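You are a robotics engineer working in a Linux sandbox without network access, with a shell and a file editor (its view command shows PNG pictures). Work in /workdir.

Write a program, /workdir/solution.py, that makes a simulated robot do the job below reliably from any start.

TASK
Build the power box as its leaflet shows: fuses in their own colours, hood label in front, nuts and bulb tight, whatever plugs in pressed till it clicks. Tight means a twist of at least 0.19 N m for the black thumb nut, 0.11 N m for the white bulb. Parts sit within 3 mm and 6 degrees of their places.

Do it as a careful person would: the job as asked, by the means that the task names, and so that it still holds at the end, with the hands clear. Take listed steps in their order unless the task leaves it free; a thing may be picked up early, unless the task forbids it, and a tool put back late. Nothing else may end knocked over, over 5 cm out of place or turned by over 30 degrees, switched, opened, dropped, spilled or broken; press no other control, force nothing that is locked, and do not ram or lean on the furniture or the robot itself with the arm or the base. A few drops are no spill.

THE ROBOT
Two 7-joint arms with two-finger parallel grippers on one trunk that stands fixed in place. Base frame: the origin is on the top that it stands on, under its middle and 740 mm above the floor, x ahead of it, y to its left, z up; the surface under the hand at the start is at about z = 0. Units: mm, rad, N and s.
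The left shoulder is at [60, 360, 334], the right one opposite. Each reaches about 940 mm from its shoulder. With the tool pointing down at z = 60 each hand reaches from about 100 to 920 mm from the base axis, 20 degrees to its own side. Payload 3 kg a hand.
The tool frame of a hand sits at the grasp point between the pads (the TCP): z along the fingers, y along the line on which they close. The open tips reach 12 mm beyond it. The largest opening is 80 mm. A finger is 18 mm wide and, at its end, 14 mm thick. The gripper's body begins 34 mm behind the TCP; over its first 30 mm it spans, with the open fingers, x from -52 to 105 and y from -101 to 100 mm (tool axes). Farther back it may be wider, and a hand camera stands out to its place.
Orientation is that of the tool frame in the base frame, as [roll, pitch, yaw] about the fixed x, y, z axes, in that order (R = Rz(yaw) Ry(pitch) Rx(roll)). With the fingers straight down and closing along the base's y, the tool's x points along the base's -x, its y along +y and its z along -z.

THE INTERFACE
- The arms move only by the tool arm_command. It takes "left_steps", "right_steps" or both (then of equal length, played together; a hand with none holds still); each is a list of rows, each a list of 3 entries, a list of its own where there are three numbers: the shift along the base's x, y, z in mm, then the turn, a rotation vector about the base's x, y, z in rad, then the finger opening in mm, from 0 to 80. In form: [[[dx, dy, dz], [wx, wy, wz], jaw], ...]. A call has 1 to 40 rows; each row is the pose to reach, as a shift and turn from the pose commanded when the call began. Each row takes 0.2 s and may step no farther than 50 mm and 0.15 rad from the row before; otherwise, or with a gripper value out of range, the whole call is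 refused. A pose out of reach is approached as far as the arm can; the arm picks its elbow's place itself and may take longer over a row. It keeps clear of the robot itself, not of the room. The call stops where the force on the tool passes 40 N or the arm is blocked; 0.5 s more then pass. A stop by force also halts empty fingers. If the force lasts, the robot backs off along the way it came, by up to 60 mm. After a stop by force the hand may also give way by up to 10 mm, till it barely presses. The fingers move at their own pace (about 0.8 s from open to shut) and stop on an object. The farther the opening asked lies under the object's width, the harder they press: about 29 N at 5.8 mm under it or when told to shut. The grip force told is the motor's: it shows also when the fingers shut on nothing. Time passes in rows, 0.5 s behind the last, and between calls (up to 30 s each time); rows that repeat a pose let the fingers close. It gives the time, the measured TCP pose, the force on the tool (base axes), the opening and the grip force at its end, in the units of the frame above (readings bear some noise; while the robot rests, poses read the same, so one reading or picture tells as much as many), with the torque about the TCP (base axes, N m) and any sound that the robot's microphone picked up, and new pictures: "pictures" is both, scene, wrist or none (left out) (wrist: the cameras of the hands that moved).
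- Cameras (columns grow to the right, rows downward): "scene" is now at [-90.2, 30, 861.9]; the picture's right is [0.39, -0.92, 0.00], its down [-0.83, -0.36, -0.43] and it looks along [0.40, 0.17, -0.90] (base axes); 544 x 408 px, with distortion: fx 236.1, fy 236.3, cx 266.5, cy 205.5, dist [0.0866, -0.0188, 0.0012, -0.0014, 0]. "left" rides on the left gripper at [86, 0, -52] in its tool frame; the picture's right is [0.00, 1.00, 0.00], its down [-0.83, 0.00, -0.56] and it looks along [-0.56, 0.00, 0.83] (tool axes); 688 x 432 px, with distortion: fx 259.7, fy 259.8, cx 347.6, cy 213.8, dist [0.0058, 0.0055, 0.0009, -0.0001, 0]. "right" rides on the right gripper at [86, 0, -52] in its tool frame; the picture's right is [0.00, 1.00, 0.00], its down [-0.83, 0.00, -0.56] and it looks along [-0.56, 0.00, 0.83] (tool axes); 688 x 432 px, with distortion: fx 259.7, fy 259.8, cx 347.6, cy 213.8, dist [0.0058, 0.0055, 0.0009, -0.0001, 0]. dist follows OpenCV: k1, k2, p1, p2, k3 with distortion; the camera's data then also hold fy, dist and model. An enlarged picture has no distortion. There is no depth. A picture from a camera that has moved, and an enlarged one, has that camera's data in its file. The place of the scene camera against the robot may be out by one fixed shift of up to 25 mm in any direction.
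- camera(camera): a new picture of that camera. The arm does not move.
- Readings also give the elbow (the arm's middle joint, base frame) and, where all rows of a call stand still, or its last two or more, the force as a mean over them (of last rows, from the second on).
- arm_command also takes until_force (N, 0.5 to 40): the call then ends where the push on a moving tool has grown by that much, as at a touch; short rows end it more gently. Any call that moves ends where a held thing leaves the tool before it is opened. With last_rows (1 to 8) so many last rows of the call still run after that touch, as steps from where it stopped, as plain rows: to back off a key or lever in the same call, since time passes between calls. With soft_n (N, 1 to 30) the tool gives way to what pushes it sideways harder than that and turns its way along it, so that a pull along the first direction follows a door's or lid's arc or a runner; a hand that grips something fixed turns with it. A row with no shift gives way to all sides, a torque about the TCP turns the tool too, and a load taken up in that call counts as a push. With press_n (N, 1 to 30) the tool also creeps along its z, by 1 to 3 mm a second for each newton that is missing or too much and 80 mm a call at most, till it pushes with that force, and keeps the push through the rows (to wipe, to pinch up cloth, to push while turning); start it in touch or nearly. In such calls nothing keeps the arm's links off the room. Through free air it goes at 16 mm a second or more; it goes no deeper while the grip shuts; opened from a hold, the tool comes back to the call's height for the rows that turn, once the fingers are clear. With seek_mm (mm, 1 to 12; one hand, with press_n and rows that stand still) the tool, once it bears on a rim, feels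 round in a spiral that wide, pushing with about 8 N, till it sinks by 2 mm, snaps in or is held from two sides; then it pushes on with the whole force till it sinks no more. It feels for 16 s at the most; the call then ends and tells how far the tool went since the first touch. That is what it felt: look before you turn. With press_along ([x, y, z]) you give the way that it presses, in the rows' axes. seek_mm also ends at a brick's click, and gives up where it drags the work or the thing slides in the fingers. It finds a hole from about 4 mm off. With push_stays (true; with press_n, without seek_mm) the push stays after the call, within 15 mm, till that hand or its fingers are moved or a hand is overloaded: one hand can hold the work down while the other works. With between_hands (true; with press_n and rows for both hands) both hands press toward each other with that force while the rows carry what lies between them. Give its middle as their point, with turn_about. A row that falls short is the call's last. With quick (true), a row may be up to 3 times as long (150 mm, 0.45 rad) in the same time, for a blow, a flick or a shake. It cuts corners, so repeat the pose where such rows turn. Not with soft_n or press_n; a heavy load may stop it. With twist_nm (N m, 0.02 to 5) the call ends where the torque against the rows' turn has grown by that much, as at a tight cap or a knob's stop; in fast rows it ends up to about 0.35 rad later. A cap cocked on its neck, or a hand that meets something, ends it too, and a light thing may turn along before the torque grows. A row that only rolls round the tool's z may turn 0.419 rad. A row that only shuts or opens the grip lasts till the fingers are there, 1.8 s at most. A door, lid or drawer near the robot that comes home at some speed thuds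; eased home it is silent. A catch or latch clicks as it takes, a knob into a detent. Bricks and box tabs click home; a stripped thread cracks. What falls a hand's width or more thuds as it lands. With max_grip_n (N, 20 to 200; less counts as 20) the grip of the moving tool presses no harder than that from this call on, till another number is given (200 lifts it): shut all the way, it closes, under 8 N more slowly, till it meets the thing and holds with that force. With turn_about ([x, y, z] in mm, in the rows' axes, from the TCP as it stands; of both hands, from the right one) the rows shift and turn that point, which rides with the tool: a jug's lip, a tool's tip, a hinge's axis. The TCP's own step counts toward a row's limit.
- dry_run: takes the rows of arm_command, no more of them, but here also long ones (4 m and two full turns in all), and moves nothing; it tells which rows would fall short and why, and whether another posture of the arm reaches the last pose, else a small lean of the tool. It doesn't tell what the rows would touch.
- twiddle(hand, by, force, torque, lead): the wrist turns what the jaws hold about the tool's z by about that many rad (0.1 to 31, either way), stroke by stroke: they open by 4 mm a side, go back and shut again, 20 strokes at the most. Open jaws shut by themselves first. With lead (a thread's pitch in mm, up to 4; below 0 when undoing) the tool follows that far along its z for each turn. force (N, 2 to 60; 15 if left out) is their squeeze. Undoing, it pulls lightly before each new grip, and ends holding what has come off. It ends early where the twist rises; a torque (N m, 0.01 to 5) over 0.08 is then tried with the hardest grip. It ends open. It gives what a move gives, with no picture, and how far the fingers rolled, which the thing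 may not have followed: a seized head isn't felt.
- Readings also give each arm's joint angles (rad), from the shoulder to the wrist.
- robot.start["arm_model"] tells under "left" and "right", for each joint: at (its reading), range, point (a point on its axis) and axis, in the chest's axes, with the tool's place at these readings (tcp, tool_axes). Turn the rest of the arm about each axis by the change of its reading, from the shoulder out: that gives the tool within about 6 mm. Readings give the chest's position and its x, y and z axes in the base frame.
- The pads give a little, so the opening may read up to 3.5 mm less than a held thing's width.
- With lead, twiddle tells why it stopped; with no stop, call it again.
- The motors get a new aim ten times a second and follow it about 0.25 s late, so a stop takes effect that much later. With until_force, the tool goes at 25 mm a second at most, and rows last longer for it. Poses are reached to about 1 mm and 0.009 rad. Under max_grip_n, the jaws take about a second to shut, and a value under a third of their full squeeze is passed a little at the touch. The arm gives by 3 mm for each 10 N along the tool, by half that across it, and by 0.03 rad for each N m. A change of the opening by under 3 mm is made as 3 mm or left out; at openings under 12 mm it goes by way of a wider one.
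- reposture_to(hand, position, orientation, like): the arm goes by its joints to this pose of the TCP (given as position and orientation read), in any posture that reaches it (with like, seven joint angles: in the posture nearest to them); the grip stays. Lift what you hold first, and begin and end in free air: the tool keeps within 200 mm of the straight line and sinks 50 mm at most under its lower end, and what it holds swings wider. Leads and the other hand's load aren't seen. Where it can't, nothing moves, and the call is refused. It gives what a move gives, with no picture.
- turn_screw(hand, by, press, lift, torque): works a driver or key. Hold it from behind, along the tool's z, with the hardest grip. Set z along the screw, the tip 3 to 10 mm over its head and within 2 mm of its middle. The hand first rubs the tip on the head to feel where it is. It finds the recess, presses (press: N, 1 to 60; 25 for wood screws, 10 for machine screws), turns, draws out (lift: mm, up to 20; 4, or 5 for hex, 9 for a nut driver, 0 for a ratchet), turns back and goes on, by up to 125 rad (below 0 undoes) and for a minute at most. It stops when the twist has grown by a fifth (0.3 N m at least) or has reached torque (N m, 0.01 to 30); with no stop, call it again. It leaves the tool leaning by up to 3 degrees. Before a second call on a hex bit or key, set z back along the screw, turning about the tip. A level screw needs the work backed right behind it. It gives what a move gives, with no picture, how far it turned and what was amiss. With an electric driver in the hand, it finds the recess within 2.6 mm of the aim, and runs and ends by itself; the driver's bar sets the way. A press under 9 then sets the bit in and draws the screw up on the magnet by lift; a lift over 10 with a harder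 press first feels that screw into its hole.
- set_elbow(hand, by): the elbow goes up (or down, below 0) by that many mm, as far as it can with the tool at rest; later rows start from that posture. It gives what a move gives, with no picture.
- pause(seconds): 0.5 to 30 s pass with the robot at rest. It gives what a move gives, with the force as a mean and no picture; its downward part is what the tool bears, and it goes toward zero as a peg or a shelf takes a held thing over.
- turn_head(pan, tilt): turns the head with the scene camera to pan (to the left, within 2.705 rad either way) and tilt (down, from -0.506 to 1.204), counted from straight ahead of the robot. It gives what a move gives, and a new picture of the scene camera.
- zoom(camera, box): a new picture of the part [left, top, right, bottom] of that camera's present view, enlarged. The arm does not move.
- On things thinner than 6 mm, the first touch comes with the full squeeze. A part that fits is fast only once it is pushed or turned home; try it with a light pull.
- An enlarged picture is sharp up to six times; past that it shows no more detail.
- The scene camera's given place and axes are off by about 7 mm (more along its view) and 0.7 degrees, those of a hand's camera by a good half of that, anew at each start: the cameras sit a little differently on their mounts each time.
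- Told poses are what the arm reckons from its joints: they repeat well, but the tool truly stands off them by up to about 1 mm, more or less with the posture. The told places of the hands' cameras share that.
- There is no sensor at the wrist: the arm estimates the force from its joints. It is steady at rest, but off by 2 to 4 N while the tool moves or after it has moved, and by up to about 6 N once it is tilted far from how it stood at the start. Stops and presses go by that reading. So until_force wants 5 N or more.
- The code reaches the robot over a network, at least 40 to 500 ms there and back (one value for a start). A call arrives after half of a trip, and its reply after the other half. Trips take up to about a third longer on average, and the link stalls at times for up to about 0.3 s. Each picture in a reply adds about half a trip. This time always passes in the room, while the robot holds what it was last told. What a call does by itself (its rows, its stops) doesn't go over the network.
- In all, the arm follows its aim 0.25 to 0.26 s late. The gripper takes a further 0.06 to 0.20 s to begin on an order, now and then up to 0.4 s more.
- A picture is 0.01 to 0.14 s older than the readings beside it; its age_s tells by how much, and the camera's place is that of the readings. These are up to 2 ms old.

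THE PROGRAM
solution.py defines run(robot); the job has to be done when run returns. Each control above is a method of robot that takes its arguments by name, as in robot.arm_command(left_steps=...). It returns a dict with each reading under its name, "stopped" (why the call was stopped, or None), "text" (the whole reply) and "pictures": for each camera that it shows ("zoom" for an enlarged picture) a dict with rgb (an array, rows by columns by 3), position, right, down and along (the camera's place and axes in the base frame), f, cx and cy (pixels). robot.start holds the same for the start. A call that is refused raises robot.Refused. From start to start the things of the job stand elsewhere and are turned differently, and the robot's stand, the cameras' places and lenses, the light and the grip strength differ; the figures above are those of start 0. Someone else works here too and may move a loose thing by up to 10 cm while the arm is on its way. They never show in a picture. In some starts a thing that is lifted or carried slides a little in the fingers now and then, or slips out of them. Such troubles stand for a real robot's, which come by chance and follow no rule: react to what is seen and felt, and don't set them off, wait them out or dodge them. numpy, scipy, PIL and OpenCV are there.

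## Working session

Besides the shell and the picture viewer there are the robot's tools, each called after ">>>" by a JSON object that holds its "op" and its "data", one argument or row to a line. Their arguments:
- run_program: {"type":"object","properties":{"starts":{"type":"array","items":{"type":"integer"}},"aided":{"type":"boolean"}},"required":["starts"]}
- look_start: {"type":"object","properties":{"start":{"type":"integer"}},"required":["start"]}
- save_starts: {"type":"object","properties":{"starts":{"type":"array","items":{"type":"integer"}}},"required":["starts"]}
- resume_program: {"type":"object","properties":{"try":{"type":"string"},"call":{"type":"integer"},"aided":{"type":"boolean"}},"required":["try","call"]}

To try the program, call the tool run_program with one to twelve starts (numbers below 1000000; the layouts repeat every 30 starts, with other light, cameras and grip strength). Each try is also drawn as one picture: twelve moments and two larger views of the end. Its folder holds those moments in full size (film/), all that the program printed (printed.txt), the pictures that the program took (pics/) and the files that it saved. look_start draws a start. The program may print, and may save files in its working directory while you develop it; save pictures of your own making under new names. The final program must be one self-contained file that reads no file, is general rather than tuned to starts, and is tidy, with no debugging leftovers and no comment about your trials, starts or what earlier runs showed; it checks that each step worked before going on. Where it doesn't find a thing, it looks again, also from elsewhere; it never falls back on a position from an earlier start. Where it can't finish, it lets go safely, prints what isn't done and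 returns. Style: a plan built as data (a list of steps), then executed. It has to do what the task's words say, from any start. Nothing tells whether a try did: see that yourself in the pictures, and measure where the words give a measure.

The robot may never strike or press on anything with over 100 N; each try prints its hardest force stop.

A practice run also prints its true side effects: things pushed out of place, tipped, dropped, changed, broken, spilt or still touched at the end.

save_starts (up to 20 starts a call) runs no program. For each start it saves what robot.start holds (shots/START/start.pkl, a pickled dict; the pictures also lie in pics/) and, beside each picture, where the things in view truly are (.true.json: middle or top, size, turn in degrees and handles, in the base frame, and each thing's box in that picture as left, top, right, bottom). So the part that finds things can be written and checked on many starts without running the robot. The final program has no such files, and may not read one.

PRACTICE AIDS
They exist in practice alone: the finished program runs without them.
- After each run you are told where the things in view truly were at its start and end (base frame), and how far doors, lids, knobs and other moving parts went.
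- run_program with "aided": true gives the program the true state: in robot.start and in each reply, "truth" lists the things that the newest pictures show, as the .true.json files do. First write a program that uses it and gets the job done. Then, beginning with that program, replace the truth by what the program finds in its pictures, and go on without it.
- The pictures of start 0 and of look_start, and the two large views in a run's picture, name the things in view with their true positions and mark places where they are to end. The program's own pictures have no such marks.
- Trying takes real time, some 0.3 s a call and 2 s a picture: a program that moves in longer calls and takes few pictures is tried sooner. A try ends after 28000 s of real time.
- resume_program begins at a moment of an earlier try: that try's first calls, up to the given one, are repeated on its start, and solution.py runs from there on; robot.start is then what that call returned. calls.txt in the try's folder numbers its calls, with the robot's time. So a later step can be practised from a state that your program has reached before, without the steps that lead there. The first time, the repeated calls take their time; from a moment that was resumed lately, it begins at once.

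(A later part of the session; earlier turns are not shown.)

```bash
cd /workdir && cat src/70_arm.py src/80_bench.py
```

```text
# ---------------------------------------------------------------------------
# The arms
# ---------------------------------------------------------------------------

PARKINGS = np.array([(heading, 0.05, 0, 1.85, 0, 1.25, 0) for heading in (-2.2, -2.4, -2.6)])


class Setback(Exception):
    """A step didn't go as planned; it may be tried again after a fresh look."""


class Balk(Setback):
    """The robot refused a move."""


def listed(values):
    return [float(v) for v in values]


class Arm:
    """One arm with its gripper and camera. `readings` is shared by both arms and kept up to date."""

    def __init__(self, robot, readings, side):
        self.robot, self.readings, self.side = robot, readings, side
        chest = Frame(readings["chest position"], np.array(readings["chest axes"]).T)
        self.chain = Chain(readings["arm_model"][side], chest)
        self.lens = View(readings["pictures"][side])
        self.mount, self.correction = self.tool.inv @ self.lens.told, Frame()
        self.parking, self.parked = PARKINGS[0], False
        self.jaw, self.load, self.clicked, self.failures = 80.0, None, False, []

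    @property
    def tool(self):
        angles = self.readings[f"{self.side}_orientation"]
        return Frame(self.readings[f"{self.side}_position"], Rotation.from_euler("xyz", angles).as_matrix())

    frame = tool

    @property
    def q(self):
        return np.array(self.readings[f"{self.side}_joint angles"])

    @property
    def opening(self):
        return self.readings[f"{self.side}_gripper_width"]

    @property
    def twist(self):
        """The torque against a clockwise turn, seen from above."""
        return self.readings[f"{self.side}_wrist_torque"][2]

    @property
    def camera(self):
        """The camera's frame within the tool's."""
        return self.mount @ self.correction

    def rods(self, q):
        """This arm in a posture, as rods for the other one to keep off."""
        (p,), (R,), (points,), (axes,) = self.chain.forward(q[None])
        shoulder, aside = points[0], self.chain.hand * axes[1]
        return [(shoulder - 97 * aside - 17 * Z, shoulder + 77 * aside, 75), (shoulder + 33 * aside, points[2], 69),
                (shoulder - 9 * aside - 154 * Z, shoulder - 77 * aside - 16 * Z, 78),
                (points[3], points[4], 130), (p - 220 * R[:, 2], p - 60 * R[:, 2], 135)]

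    def choose_parking(self, workplace):
        """Will wait in the posture that leaves the most room above these points."""
        self.parking = max(PARKINGS, key=lambda q: min(Room(None, self.rods(q)).berth(workplace[None] + 200 * Z)[0], 150))

    def reluctance(self, tool):
        """A cost for a pose near one at which something has gone wrong."""
        steps = [other.step_to(tool) for other in self.failures]
        return sum(6 * np.exp(-4 * step[3:] @ step[3:]) for step in steps if np.linalg.norm(step[:2]) < 25)

    def failure(self, tool, why):
        self.failures.append(tool)
        return Setback(why)

    def order(self, control, **arguments):
        """Works a control; returns why it was stopped, if it was."""
        try:
            reply = getattr(self.robot, control)(**arguments)
        except self.robot.Refused as refusal:
            raise Balk(f"the robot refused a move ({refusal})") from None
        self.readings.update(reply)
        self.clicked |= "snap" in str(reply.get("heard"))
        stopped = reply["stopped"] or ""
        if self.load and (self.opening < 1.5 or "left the tool" in stopped):
            thing, self.load = self.load, None
            thing.lose(thing.kind.resting(*thing.middle[:2], thing.frame.R))
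            raise Setback(f"the {thing.kind.name} slipped out of the fingers")
        return stopped

    def rows(self, steps, **options):
        rows = [[listed(step[:3]), listed(step[3:]), float(self.jaw)] for step in steps]
        return self.order("arm_command", **{f"{self.side}_steps": rows}, **options)

    def glide(self, goal, stride=40, **options):
        """Moves in a straight line, by at most `stride` mm a row."""
        step = self.tool.step_to(goal)
        count = int(np.clip(np.ceil(max(np.linalg.norm(step[:3]) / stride, np.linalg.norm(step[3:]) / 0.12)), 1, 40))
        return self.rows([step * (k + 1) / count for k in range(count)], **options)

    def follow(self, places):
        """Moves the tool through places that lie close together, without turning it."""
        if len(places):
            stopped = self.rows([np.r_[place - self.tool.p, 0, 0, 0] for place in places])
            if stopped or np.linalg.norm(self.tool.p - places[-1]) > 12:
                raise Setback("the arm didn't get where it was sent")

    def is_at(self, goal, mm):
        return self.tool.is_near(goal, mm, 3)

    def move(self, goal):
        """Glides through free air, and makes sure that it gets there."""
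        for _ in range(2):
            if self.glide(goal):
                break
            if self.is_at(goal, 4):
                return
        raise self.failure(goal, "the arm didn't get where it was sent")

    def settle(self, goal):
        """Makes up for the little by which the arm misses a pose."""
        for _ in range(2):
            if not self.is_at(goal, 0.45):
                self.glide(goal)

    def feel(self, goal, stride=5, force=6):
        """Glides until it touches something; a touch counts when it is felt twice at the same place."""
        for _ in range(5):
            start = self.tool.p
            if not self.glide(goal, stride, until_force=force):
                return False
            if np.linalg.norm(self.tool.p - start) < 1.5:
                break
        return True

    def press(self, force, aside=(0, 0), rows=5, **options):
        """Pushes straight down with a force, and shifts sideways by so many mm as it does."""
        steps = [np.r_[aside, np.zeros(4)] * (k + 1) / rows for k in range(rows)]
        return self.rows(steps, press_n=force, press_along=[0, 0, -1], **options)

    def roll(self, angle, jaw, **options):
        """Sets the jaws, then rolls the tool about its own axis; returns why it was stopped, if it was."""
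        self.jaw, shares = jaw, np.linspace(0, 1, 2 + int(abs(angle) / 0.39))
        return self.rows([np.r_[0, 0, 0, share * angle * self.tool.R[:, 2]] for share in shares], **options)

    def roll_back(self, start, jaw):
        self.roll(self.tool.step_to(start)[3:] @ self.tool.R[:, 2], jaw)
        if not self.is_at(start, 1.2):
            self.settle(start)

    def set_jaw(self, opening):
        self.jaw = np.clip(opening, 0, 80)
        self.rows([np.zeros(6)])

    def reposture(self, q):
        """Goes by the joints to a posture; tells whether the robot found a way."""
        goal = self.chain.pose(q)
        try:
            stopped = self.order("reposture_to", hand=self.side, position=listed(goal.p), like=listed(q),
                                 orientation=listed(Rotation.from_matrix(goal.R).as_euler("xyz")))
        except Balk:
            return False
        self.parked = False
        if stopped or not self.is_at(goal, 12):
            raise Setback("the arm didn't get where it was sent")
        return True

    def swing(self, q):
        """Goes to a posture, in stages where the robot finds no way there at once."""
        for _ in range(5):
            if self.reposture(q):
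                return
            if self.tool.is_near(self.chain.pose(q), 50, 15) and np.abs(q - self.q).max() < 0.5:
                return self.move(self.chain.pose(q))
            if not any(self.reposture(self.q + share * (q - self.q)) for share in (0.5, 0.3, 0.7, 0.15)):
                break
        raise Balk("the robot finds no way there")

    def zoom(self, low, high):
        """An enlarged picture that holds at least the pixels between the two corners."""
        size = self.lens.size
        half = size / 2 * np.clip(((high - low) / size).max(), 1 / 6, 1)
        middle = np.clip((low + high) / 2, half, size - half)
        box = [int(round(v)) for v in (*(middle - half), *(middle + half))]
        return self.robot.zoom(camera=self.side, box=box)["pictures"]["zoom"]

    def view(self, picture):
        view = View(picture, self.correction)
        view.screens = [(FINGER, self.tool @ frame) for frame in finger_frames(self.opening)]
        return view

    def look(self, points, border=12):
        """A view of these points, with so many mm around them."""
        self.lens.frame = self.tool @ self.camera
        pixels = np.clip(self.lens.project(points), 0, self.lens.size)
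        pad = border * self.lens.focal[0] / max(self.lens.depth(points).mean(), 60)
        return self.view(self.zoom(pixels.min(0) - pad, pixels.max(0) + pad))

    def panorama(self, tiles):
        """The camera's whole view, put together from tiles x tiles enlarged pictures."""
        size, picture = self.lens.size * tiles, None
        for corner in itertools.product(range(tiles), repeat=2):
            low = self.lens.size * corner / tiles
            tile = self.zoom(low - 3, low + self.lens.size / tiles + 3)
            focal = self.lens.focal[0] * tiles
            picture = picture or dict(tile, rgb=np.zeros((*size[::-1], 3), np.uint8), f=focal, fy=focal,
                                      cx=(size[0] - 1) / 2, cy=(size[1] - 1) / 2)
            scale = focal / tile["f"]
            warp = np.c_[scale * np.eye(2), (size - 1) / 2 - scale * np.array([tile["cx"], tile["cy"]])]
            cv2.warpAffine(tile["rgb"], warp, tuple(size), picture["rgb"], borderMode=cv2.BORDER_TRANSPARENT)
        return self.view(picture)

    def calibrate(self):
        """Finds where the camera truly sits on the gripper from pictures of the fingers."""
        pairs = []
        for opening in (80, 16):
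            self.set_jaw(opening)
            lines = finger_lines(self.opening)
            for points in np.split(self.tool(lines.points), 2 if opening > 40 else 1):
                view = self.look(points, 10)
                view.frame, view.screens = self.tool.inv @ view.told, []
                pairs.append((lines, view))
        fit = fit_edges(pairs, Frame(), doubt(4.5, 0.35))
        if fit.support > 0.6:
            self.correction = self.mount.inv @ fit.frame.inv @ self.mount
        return fit.support > 0.6

    def facing(self, eye, target, bearing):
        """The tool pose that aims the camera from `eye` at `target`, with the fingers toward the bearing."""
        along = unit(np.subtract(target, eye))
        right = unit(np.cross(about(Z, bearing)[:, 0], along))
        return Frame(eye, np.c_[right, np.cross(along, right), along]) @ self.camera.inv


# ---------------------------------------------------------------------------
# The bench: what stands where, and getting about in it
# ---------------------------------------------------------------------------

@dataclass(eq=False)
class Thing:
    """A thing on its own, in a hand or built into another thing; `local` is its frame within that carrier's.

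    `ghosts` are poses at which it was expected in vain."""
    kind: Kind
    local: Frame
    carrier: object = None
    lost: bool = False
    ghosts: list = field(default_factory=list)

    @property
    def frame(self):
        return self.carrier.frame @ self.local if self.carrier else self.local

    @property
    def middle(self):
        return self.frame(self.kind.middle)

    @property
    def corners(self):
        return self.frame(self.kind.shape.corners)

    @property
    def height_doubt(self):
        return RESTING if usualness(self.kind, self.frame) >= 0 else 1.5

    def put(self, frame, carrier=None):
        self.local, self.carrier, self.lost = (carrier.frame.inv @ frame if carrier else frame), carrier, False

    def lose(self, last):
        self.local, self.carrier, self.lost = last, None, True

    def is_near(self, other, mm):
        return other is not self and np.linalg.norm(other.middle - self.middle) < self.kind.radius + other.kind.radius + mm


def surroundings(outline):
    """The wall behind the table and the benches beside it."""
    (_, right), (far, left) = np.sort(outline, 0)[1:3]
    return Kind("surroundings", [block(far + 195, 0, 400, 2000, 0, 1500, None),
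                                 *(block(400, y, 1100, 800, 0, 280, None) for y in (right - 500, left + 500))], None)


class Bench:
    """Both arms and all things, and the ways between them."""

    def __init__(self, robot):
        readings = dict(robot.start)
        self.arms = [Arm(robot, readings, side) for side in ("left", "right")]
        self.things, self.fixtures, self.reliefs = [], [MOUNTS], {}

    def other(self, arm):
        return self.arms[arm is self.arms[0]]

    def first(self, kind):
        return next(thing for thing in self.things if thing.kind is kind)

    def relief(self, without=None):
        """The relief of all that isn't in a hand; it is made anew only when something has moved."""
        items = [(t.kind, t.frame) for t in self.things if t is not without and t.carrier not in self.arms]
        key = len(self.fixtures), *(frame.p.tobytes() for _, frame in items)
        if key not in self.reliefs:
            self.reliefs = {**dict(list(self.reliefs.items())[-1:]), key: Relief([(kind, Frame()) for kind in self.fixtures] + items)}
        return self.reliefs[key]

    def room(self, arm, without=None, standing=False):
        """The obstacles for one arm, with the other one parked or where it is standing."""
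        other = self.other(arm)
        return Room(self.relief(without), [*TRUNK, *other.rods(other.q if standing else other.parking)])

    def rooms(self, without):
        return {arm: self.room(arm, without) for arm in self.arms}

    def cargo(self, arm):
        return arm.load.local(arm.load.kind.skin) if arm.load else np.zeros((1, 3))

    def ways(self, arm, tools, prices, jaw, without=None, rise=0):
        """The ways to those of the tool poses that are clear and within reach, by their index."""
        room, (places, axes) = self.room(arm, without), stacked(tools)
        costs = np.where(room.over(placed(self.cargo(arm), places, axes), 4, 4), prices, np.inf)
        return ways_to(arm, room, places, axes, jaw, costs + room.crowding(places, axes, jaw), rise)

    def travel(self, way, rise=0):
        """Brings the tool to `rise` mm above a way's pose: up into the open, across by the joints, and down."""
        arm, goal = way.arm, way.tool.raised(rise)
        jaw = arm.jaw if arm.load else way.jaw
        (q,), (reached,) = arm.chain.solve(*stacked([goal]), way.q[None], 15, relax=False)
        route = reached and find_route(arm.chain, self.room(arm, standing=True), arm.q, q, max(arm.opening, jaw), self.cargo(arm))
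        if not route:
            raise arm.failure(goal, "there is no clear way")
        up, swings, down = route
        try:
            arm.follow(up)
            for posture in swings:
                arm.swing(posture)
            if abs(jaw - arm.jaw) > 1:
                arm.set_jaw(jaw)
            arm.follow(down[1:-1])
        except Setback as setback:
            arm.failures.append(goal)
            if isinstance(setback, Balk):
                self.back_off(arm)
            raise
        arm.move(goal)

    def go(self, way, rise=0):
        """Travels, with the other arm out of the way."""
        idle = self.other(way.arm)
        if not idle.parked:
            self.travel(Way(0, idle, idle.chain.pose(idle.parking), idle.parking, idle.jaw))
            idle.parked = True
        self.travel(way, rise)

    def back_off(self, arm):
        """Moves the tool a little toward the open."""
        path = climb(arm.chain, self.room(arm, standing=True), arm.q, arm.opening, self.cargo(arm))
        arm.follow(arm.chain.forward(path)[0][1:3])
```

```bash
cd /workdir && cat src/90_job.py
```

```text
# ---------------------------------------------------------------------------
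# Handling parts
# ---------------------------------------------------------------------------

TIPS = 11.3
DETOUR = 2.5
REST_AREAS = [(430, 0), (400, 200), (400, -200), (280, 0), (480, 400), (480, -400)]


class Handler(Lookout):
    """A lookout that takes things up, puts them down and pushes on them."""

    def reach_for(self, thing, way):
        """Brings the open fingers around a thing, steering by the camera."""
        arm, kind, hold = way.arm, thing.kind, thing.frame.inv @ way.tool
        self.go(way, HOVER)
        views = [] if thing.carrier else [self.examine(arm, thing)]
        if views and not self.room(arm, thing).fits_hand(*stacked([thing.frame @ hold]), way.jaw, 1, 0)[0]:
            raise arm.failure(way.tool, f"there is too little room at the {kind.name}")
        for height, shift in ((HOVER, 2), (22, 1))[len(views):]:
            arm.move(Frame([*(thing.frame @ hold).p[:2], arm.tool.p[2]], (thing.frame @ hold).R))
            arm.move((thing.frame @ hold).raised(height))
            views.append(arm.look(thing.corners))
            cov = doubt((shift, shift, min(shift, thing.height_doubt)), (0.5, 0.5, 1), pivot=thing.middle - thing.frame.p)
            if kind.subtle:
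                self.tell_from_twin(thing, views[-1])
            if not self.refit(thing, views, cov):
                thing.lose(thing.frame)
                raise arm.failure(way.tool, f"the {kind.name} doesn't show as it should")
        arm.settle((thing.frame @ hold).raised(22))
        if arm.feel(thing.frame @ hold, 10, 8) and not arm.is_at(thing.frame @ hold, 2):
            raise arm.failure(way.tool, f"the fingers met something at the {kind.name}")
        arm.settle(thing.frame @ hold)

    def take(self, thing, way):
        arm = way.arm
        self.reach_for(thing, way)
        arm.set_jaw(0)
        if abs(arm.opening + JAW_ROOM - way.jaw) > 4.5:
            arm.set_jaw(way.jaw)
            thing.lose(thing.frame)
            raise arm.failure(way.tool, f"the fingers didn't get hold of the {thing.kind.name}")
        across = arm.tool.R[:, 1]
        thing.put(thing.frame.shifted(across * (across @ (arm.tool.p - thing.middle))), arm)
        arm.load = thing
        arm.move(arm.tool.raised(HOVER))
        self.check_hold(arm, 0.5)

    def check_hold(self, arm, shift=0.12):
        """Sees how the load sits in the fingers, in which it may have slid."""
        thing, R, pivot = arm.load, arm.tool.R, arm.tool.p - arm.load.frame.p
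        spreads = (shift, 2 * shift), ((0.8, 0.4, 0.8), (1, 2, 1)), ((3, 0.6, 4), (2, 9, 2))
        return self.refit(thing, [arm.look(thing.corners)], *(doubt(*spread, R, pivot) for spread in spreads))

    def release(self, arm, carrier=None):
        """Opens the fingers and lifts them clear."""
        thing, arm.load = arm.load, None
        thing.put(thing.frame, carrier)
        arm.set_jaw(arm.opening + JAW_ROOM + 0.5)
        arm.move(arm.tool.raised(HOVER - 10))

    def way_to_leave(self, arm, frame, rise=HOVER):
        """The easiest way to bring the load to a pose as it is held now."""
        holds = Holds(arm.load.kind, [(arm.load.local.inv, arm.opening + JAW_ROOM, 0)])
        return easiest(Stop(holds, frame, {arm: self.room(arm)}, rise).all_ways())

    def rests(self, thing):
        """Poses in which a thing could be put down on free parts of the table, each with a price."""
        kind, relief, spots = thing.kind, self.relief(thing), self.spots(70 + thing.kind.radius / 2, 25)
        upright, lying = [np.eye(3)], list(kind.lying[:1])
        for stances, level, price in ((upright[kind.shaky:] + lying, 0, 0), (upright, 3, 20), ([thing.frame.R], 7, 30)):
            turns = [about(Z, yaw) @ R for R in stances for yaw in range(0, 360, 30) if R[2, 2] != 1 or yaw < 360 / kind.symmetry]
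            for middle, R in itertools.product(REST_AREAS, turns):
                skins = kind.resting(0, 0, R)(kind.skin[::3]) + np.c_[spots, np.zeros(len(spots))][:, None]
                free = np.array([~relief.heights(skins, margin).any(1) for margin in (16, 40, 62, 110)])
                merit = np.where(free[0], free.sum(0) - np.linalg.norm(spots - middle, axis=1) / 70, -np.inf)
                if np.isfinite(merit.max()):
                    yield kind.resting(*spots[merit.argmax()], R, level), price

    def set_down(self, way):
        """Puts the load on the table, where the way ends."""
        arm, thing = way.arm, way.arm.load
        rest = way.tool @ thing.local
        self.go(way, HOVER)
        sure = self.check_hold(arm)
        goal = rest @ thing.local.inv if sure and thing.kind.alike(way.tool @ thing.local, rest, 5, 5) else way.tool
        arm.feel(goal.raised(-3 - thing.kind.lowest(rest)), 3)
        self.release(arm)
        thing.put(thing.kind.resting(*thing.middle[:2], rest.R))
        if not self.refit(thing, [arm.look(thing.corners, 20)], doubt((3, 3, 0.7), (1, 1, 3))):
            thing.lose(thing.frame)

    def put_aside(self, arm, goal=None):
        """Puts the load on the table, if possible so that it can be carried on to the goal's stops from there."""
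        thing, rooms, best = arm.load, self.rooms(arm.load), (np.inf, None)
        for count, (rest, price) in enumerate(self.rests(thing)):
            way = price < best[0] and self.way_to_leave(arm, rest)
            if way and way.cost + price < best[0]:
                onward = best_transfer(stops(thing.kind, rest, rooms), goal, best[0] - way.cost).cost if goal and not price else 0
                best = min(best, (way.cost + price + min(onward, 15), way), key=lambda option: option[0])
            if best[0] < 4 + count / 3:
                break
        if best[1] is None:
            raise Setback(f"there is no place to put the {thing.kind.name} down")
        self.set_down(best[1])

    def detour(self, thing, start, goal, bound):
        """The first half of the cheapest way to the goal by a place on the table, at the cost of the whole."""
        rooms, best = self.rooms(thing), Transfer()
        for count, rest in enumerate(rest for rest, price in self.rests(thing) if not price):
            between, limit = stops(thing.kind, rest, rooms), min(bound, best.cost) - DETOUR
            first = best_transfer(start, between, limit)
            if first.take:
                cost = first.cost + min(best_transfer(between, goal, limit - first.cost).cost, 40) + DETOUR
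                best = min(best, Transfer(cost, first.take, first.leave), key=lambda transfer: transfer.cost)
            if min(bound, best.cost) < 8 + count / 2:
                break
        return best

    def touch(self, thing):
        """Brings the shut fingers down on top of a thing; returns their arm."""
        def top():
            return np.r_[thing.middle[:2], thing.corners[:, 2].max()]

        leans = [(about(Z, yaw) @ about(Y, 180 + pitch), pitch) for pitch in (0, 20, -20, 40, -40) for yaw in range(0, 360, 15)]
        tools = [Frame(top() - R @ (7 * np.sign(R[2, 0]) * -bool(pitch), 0, TIPS), R) for R, pitch in leans]
        prices = [abs(pitch) / 10 for _, pitch in leans]
        way = easiest([way for arm in self.arms for way in self.ways(arm, tools, prices, 0, thing, HOVER).values()])
        if way is None:
            thing.lose(thing.frame)
            raise Setback(f"the {thing.kind.name} is out of reach")
        arm, planned = way.arm, top()
        self.go(way, HOVER)
        if not thing.carrier:
            self.examine(arm, thing)
        self.refit(thing, [arm.look(thing.corners)], doubt(1.5, 1))
        goal = way.tool.shifted(top() - planned)
        arm.move(goal.raised(12))
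        arm.feel(goal.raised(-6), 3)
        return arm

    def free(self, thing):
        """Slides a thing that the fingers can't get around to where there is more room."""
        def crowding(shift):
            stop = Stop(thing.kind.holds[1], thing.frame.shifted(shift), rooms)
            return min(stop.family_costs(arm).min() for arm in rooms)

        arm, rooms = self.touch(thing), self.rooms(thing)
        room, skin, shares = rooms[arm], thing.frame(thing.kind.skin), np.linspace(0.15, 1, 7)[:, None]
        shifts = [length * about(Z, bearing)[:, 0] for length in (30, 55) for bearing in range(0, 360, 30)]
        shifts = [shift for shift in shifts if room.over(skin + (shares * shift)[:, None], 1.5, -3).all()
                  and np.isfinite(room.crowding(arm.tool.p + shares * shift, np.tile(arm.tool.R, (7, 1, 1)), 0)).all()]
        if shifts:
            shift = min(shifts, key=crowding)
            arm.press(6, rows=2)
            arm.press(6, shift[:2], rows=14)
            thing.put(thing.frame.shifted(shift))
        arm.move(arm.tool.raised(HOVER))
        self.examine(arm, thing)


# ---------------------------------------------------------------------------
# The job
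# ---------------------------------------------------------------------------

@dataclass(frozen=True)
class Step:
    """One part goes into its seat in the host's frame; `mouth` mm above the seat it meets the rim.

    It may have to click home, or be screwed down a thread of some `pitch` with the pads `squeeze` mm under its width.
    One that `covers` its host hides it from the camera on the way."""
    name: str
    part: Kind
    host: Kind
    seat: Frame
    mouth: float
    clicks: bool = False
    pitch: float = 0
    squeeze: float = 0
    covers: bool = False

    @property
    def rise(self):
        """How far above its seat the part is clear of the host."""
        return max(HOVER, self.host.shape.corners[:, 2].max() + 15 - self.seat.p[2])


PLAN = [
    *(Step(f"cell {k + 1} into its well", CELL, CHASSIS, flat(x, y, 14), 18) for k, (x, y) in enumerate(WELLS)),
    Step("red fuse into the red holder", RED_FUSE, CHASSIS, flat(78, -42, 18), 12, clicks=True),
    Step("blue fuse into the blue holder", BLUE_FUSE, CHASSIS, flat(78, 42, 18), 12, clicks=True),
    Step("relay into its socket", RELAY, CHASSIS, flat(78, 0, 18), 12, clicks=True),
    Step("charger board into its slot", BOARD, CHASSIS, flat(119.1, 0, 14), 16, clicks=True),
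    Step("contact plate over the studs", PLATE, CHASSIS, flat(-40, 0, 82), 18.5),
    *(Step(f"thumb nut {k + 1} onto its stud", NUT, CHASSIS, flat(x, 0, 88), 12.5, pitch=1, squeeze=10)
      for k, x in enumerate(STUDS)),
    Step("hood on, label in front", HOOD, CHASSIS, flat(0, 0, 14), 8, clicks=True, covers=True),
    Step("plug into MAIN", PLUG, HOOD, flat(92, 0, 107), 14.5, clicks=True),
    Step("bulb into LAMP", BULB, HOOD, flat(-92, 0, 108), 16.5, pitch=3, squeeze=4.5)]

PUSHES = (16, 24, 30, 30)
TIGHT = 0.22  # N m: more than either thread needs, as the wrist's reading is noisy
MOVES_PER_STEP = 30


class Builder(Handler):
    """Carries out steps, each move chosen from how things stand."""

    def __init__(self, robot):
        super().__init__(robot)
        self.built, self.clicked = [], []

    def seat(self, step):
        return self.first(step.host).frame @ step.seat

    def goal(self, step, thing):
        return stops(step.part, self.seat(step), self.rooms(thing), step.rise)

    def sits(self, step, thing, proud=0):
        """Whether a thing is in the step's seat, or at most `proud` mm straight above it."""
        seat = self.seat(step)
        return step.part.alike(seat.raised(np.clip((thing.frame.p - seat.p)[2], 0, proud)), thing.frame, 2.8, 6)

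    def carry_out(self, step):
        """Works at a step until it is done; tells whether it is."""
        for _ in range(MOVES_PER_STEP):
            try:
                if self.advance(step):
                    return True
            except Setback as setback:
                print(f"{step.name}: {setback}")
        return False

    def advance(self, step):
        """Makes the next move toward a step; tells whether that has finished it."""
        host = self.first(step.host)
        spare = [thing for thing in self.things if thing.kind is step.part and thing not in self.built]
        for thing in (host, *spare):
            if thing.lost:
                self.find_again(step, thing)
        thing = next((thing for thing in spare if thing.carrier), None)
        if thing is None:
            self.fetch(step, spare)
        elif thing.carrier is host:
            self.finish(step, thing)
        else:
            self.deliver(step, thing)
        return thing in self.built

    def find_again(self, step, thing):
        """Looks for a lost thing; a part that was lost over its seat may have dropped into it."""
        seat, is_part = self.seat(step), thing.kind is step.part
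        arm = is_part and np.linalg.norm((thing.middle - seat.p)[:2]) < 40 and self.overlook(seat.p[:2], seat.p[2] + 230, [])
        if arm:
            thing.put(seat.raised(step.mouth / 4))
            with suppress(Setback):
                self.examine(arm, thing)
        if thing.lost:
            self.relocate(thing)
        if is_part and self.sits(step, thing, step.mouth - 2):
            thing.put(thing.frame, self.first(step.host))

    def fetch(self, step, spare):
        """Takes up the handiest spare part; one that can't go straight to its seat is put down where it can."""
        options, bound = [], np.inf
        for thing in sorted(spare, key=lambda thing: np.linalg.norm(thing.middle - self.seat(step).p)):
            ends = stops(step.part, thing.frame, self.rooms(thing)), self.goal(step, thing)
            options.append((best_transfer(*ends, bound), thing, ends))
            bound = min(bound, options[-1][0].cost)
            if bound < 3:
                break
        direct, thing, ends = min(options, key=lambda option: option[0].cost)
        around = self.detour(thing, *ends, direct.cost) if direct.cost > 10 else Transfer()
        if around.cost < min(direct.cost, 60):
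            arm, rest = around.take.arm, around.leave.tool @ around.take.tool.inv @ thing.frame
            self.take(thing, around.take)
            way = self.way_to_leave(arm, rest)
            self.set_down(way) if way else self.put_aside(arm, ends[1])
        elif direct.cost < 30:
            if step.covers:
                self.go(direct.leave, HOVER)
                self.check_host(direct.leave.arm, self.first(step.host))
            self.take(thing, direct.take)
        else:
            self.free(thing)

    def check_host(self, arm, host):
        spreads = ((2, 2, 1), (0.3, 0.3, 0.7)), ((12, 12, 1.5), (0.3, 0.3, 5))
        if not self.refit(host, [arm.look(host.corners)], *(doubt(*spread) for spread in spreads)):
            host.lose(host.frame)
            raise Setback(f"the {host.kind.name} isn't where it was")

    def deliver(self, step, thing):
        """Brings the part in the hand into its seat, and presses it home unless it is to be screwed."""
        arm, host = thing.carrier, self.first(step.host)
        way = self.way_to_leave(arm, self.seat(step), step.rise)
        if way is None or way.cost > 25:
            return self.put_aside(arm, self.goal(step, thing))
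        seat = host.frame.inv @ way.tool @ thing.local
        self.go(way, step.rise)
        if not self.check_hold(arm):
            self.put_aside(arm, self.goal(step, thing))
            raise Setback(f"the {step.part.name} had shifted in the fingers")
        if not step.covers:
            self.check_host(arm, host)
        tool = host.frame @ seat @ thing.local.inv
        if not (tool.is_near(way.tool, 15, 6) and self.room(arm).fits_hand(*stacked([tool]), way.jaw, 1, 0)[0]):
            raise Setback("the way in isn't as planned")
        arm.clicked = False
        if not self.enter(step, arm, host, seat):
            arm.failures.append(way.tool)
            self.put_aside(arm, self.goal(step, thing))
            if step.part.subtle and not thing.lost:
                thing.put(step.part.twin_of(thing.frame))
            raise Setback(f"the {step.part.name} didn't go in")
        if not step.pitch:
            self.push_home(step, arm, thing, host.frame @ seat @ thing.local.inv)
        self.release(arm, host)
        self.inspect(step, arm, thing)

    def enter(self, step, arm, host, seat):
        """Lowers the load past the rim of its seat, feeling for the way in if need be; tells whether it is in."""
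        def above(height):
            return (host.frame @ seat).raised(height) @ arm.load.local.inv

        def is_under(height):
            return arm.tool.p[2] < above(height).p[2]

        arm.move(above(step.rise))
        for seek in (0, 3, 5):
            if arm.feel(above(step.mouth + 3), 10, 8) and not is_under(step.mouth + 5):
                break
            if not step.covers:
                place = host.frame @ seat
                self.refit(host, [arm.look(place(step.part.shape.corners))],
                           doubt((1, 1, 0.5), (0.2, 0.2, 0.3), pivot=place.p - host.frame.p))
            arm.settle(above(step.mouth + 2.5))
            arm.feel(above(-2))
            if seek and not is_under(step.mouth - 2):
                arm.press(10, seek_mm=seek)
            if is_under(step.mouth - 2):
                return True
            arm.move(arm.tool.raised(5))
            self.check_hold(arm)
        return False

    def push_home(self, step, arm, thing, over):
        """Pushes down, harder and harder until the click if there is one, keeping the tool over a pose."""
        for force in PUSHES if step.clicks else (8,):
            if not arm.clicked and (step.clicks or arm.tool.p[2] > over.p[2] + 2.5):
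                arm.press(force, np.clip(over.p - arm.tool.p, -1, 1)[:2])
        if arm.clicked:
            self.clicked.append(thing)

    def inspect(self, step, arm, thing):
        """Looks whether a part that the fingers have just left is in its seat, or at least on the way in."""
        host = self.first(step.host)
        if thing in self.clicked:
            return thing.put(step.part.nearest(self.seat(step), thing.frame), host)
        self.refit(host, [arm.look(host.corners)], doubt((1.5, 1.5, 0.5), (0.2, 0.2, 0.6)))
        if not self.refit(thing, [arm.look(thing.corners)], doubt(0.7, 0.7), doubt(2.5, 3)):
            thing.lose(thing.frame)
        elif not self.sits(step, thing, step.mouth - 2):
            thing.put(thing.frame)

    def finish(self, step, thing):
        """Screws a part down or pushes it home where that is still to do, and makes sure that it sits."""
        tight = step.pitch and self.screw(step, thing)
        if tight and not thing.lost:
            thing.put(self.seat(step).raised((thing.frame.p - self.seat(step).p)[2]), self.first(step.host))
        if not step.pitch and thing not in self.clicked and (step.clicks or not self.sits(step, thing)):
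            arm = self.touch(thing)
            arm.clicked = False
            self.push_home(step, arm, thing, arm.tool.raised(-step.mouth))
            arm.move(arm.tool.raised(HOVER))
            self.inspect(step, arm, thing)
        if thing.lost or not self.sits(step, thing):
            thing.local, thing.carrier = thing.frame, None
            raise Setback(f"the {step.part.name} doesn't sit as it should")
        if step.pitch and not tight:
            raise Setback(f"the {step.part.name} didn't get tight")
        thing.put(step.part.nearest(self.seat(step), thing.frame), thing.carrier)
        self.built.append(thing)

    def screw(self, step, thing):
        """Turns a part down its thread from straight above, stroke by stroke; tells whether it got tight."""
        seat, rooms = self.seat(step), self.rooms(thing)
        ways = Stop(step.part.holds[0], Frame((*thing.middle[:2], seat.p[2] + 3), seat.R), rooms).all_ways()
        cost, stroke, way = min((sweep(way, rooms[way.arm]) for way in ways), key=lambda option: option[0], default=(np.inf, 0, None))
        if not np.isfinite(cost):
            raise Setback(f"there is no room to turn the {step.part.name}")
        self.reach_for(thing, way)
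        arm, grip, start, idle, tight = way.arm, way.jaw - JAW_ROOM - step.squeeze, way.arm.tool, [], False
        for _ in range(int(2 * np.pi * ((thing.frame.p - seat.p)[2] / step.pitch + 4) / stroke)):
            idle.append(arm.twist)
            resisted = arm.roll(stroke, grip, twist_nm=TIGHT + 0.03) or arm.twist - np.mean(idle) > TIGHT - 0.05
            arm.roll_back(start, way.jaw)
            if resisted:
                twists = sorted((arm.roll(0.1, grip), arm.twist)[1] for _ in range(6))
                arm.roll_back(start, way.jaw)
                tight = np.mean(twists[3:]) - np.mean([*idle, arm.twist]) > TIGHT
            if tight:
                break
        arm.move(arm.tool.raised(HOVER))
        if tight:
            thing.put(thing.frame.raised((seat.p - thing.frame.p)[2]), thing.carrier)
        self.inspect(step, arm, thing)
        return tight

    def let_go(self):
        """Leaves both hands empty and clear of everything."""
        for arm, _ in itertools.product(self.arms, range(3)):
            try:
                if arm.load:
                    self.put_aside(arm)
            except Setback as setback:
                print(f"letting go: {setback}")
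        for arm in self.arms:
            if not arm.parked and not arm.load:
                arm.glide(arm.tool.raised(HOVER))


def sweep(way, room):
    """The cost and the angle of the best clockwise stroke from a way's pose, and that way."""
    chain, angles = way.arm.chain, np.radians(np.arange(15, 166, 15))
    q = way.q + np.outer(angles, np.eye(7)[6]) * (chain.forward(way.q[None])[3][0, 6] @ way.tool.R[:, 2])
    costs = room.crowding(*stacked([way.tool @ Frame(R=turn(angle * Z)) for angle in angles]), way.jaw)
    costs = np.maximum.accumulate(np.where(chain.margin(q) > 0.08, costs + chain.strain(q)[0], np.inf)) + 8 / angles
    return way.effort + costs[2:].min(), angles[2:][costs[2:].argmin()], way


def run(robot):
    builder, todo = Builder(robot), list(PLAN)
    try:
        builder.survey()
        while todo and builder.carry_out(todo[0]):
            print(f"done: {todo.pop(0).name}")
    finally:
        builder.let_go()
        for step in todo:
            print(f"NOT DONE: {step.name}")
```

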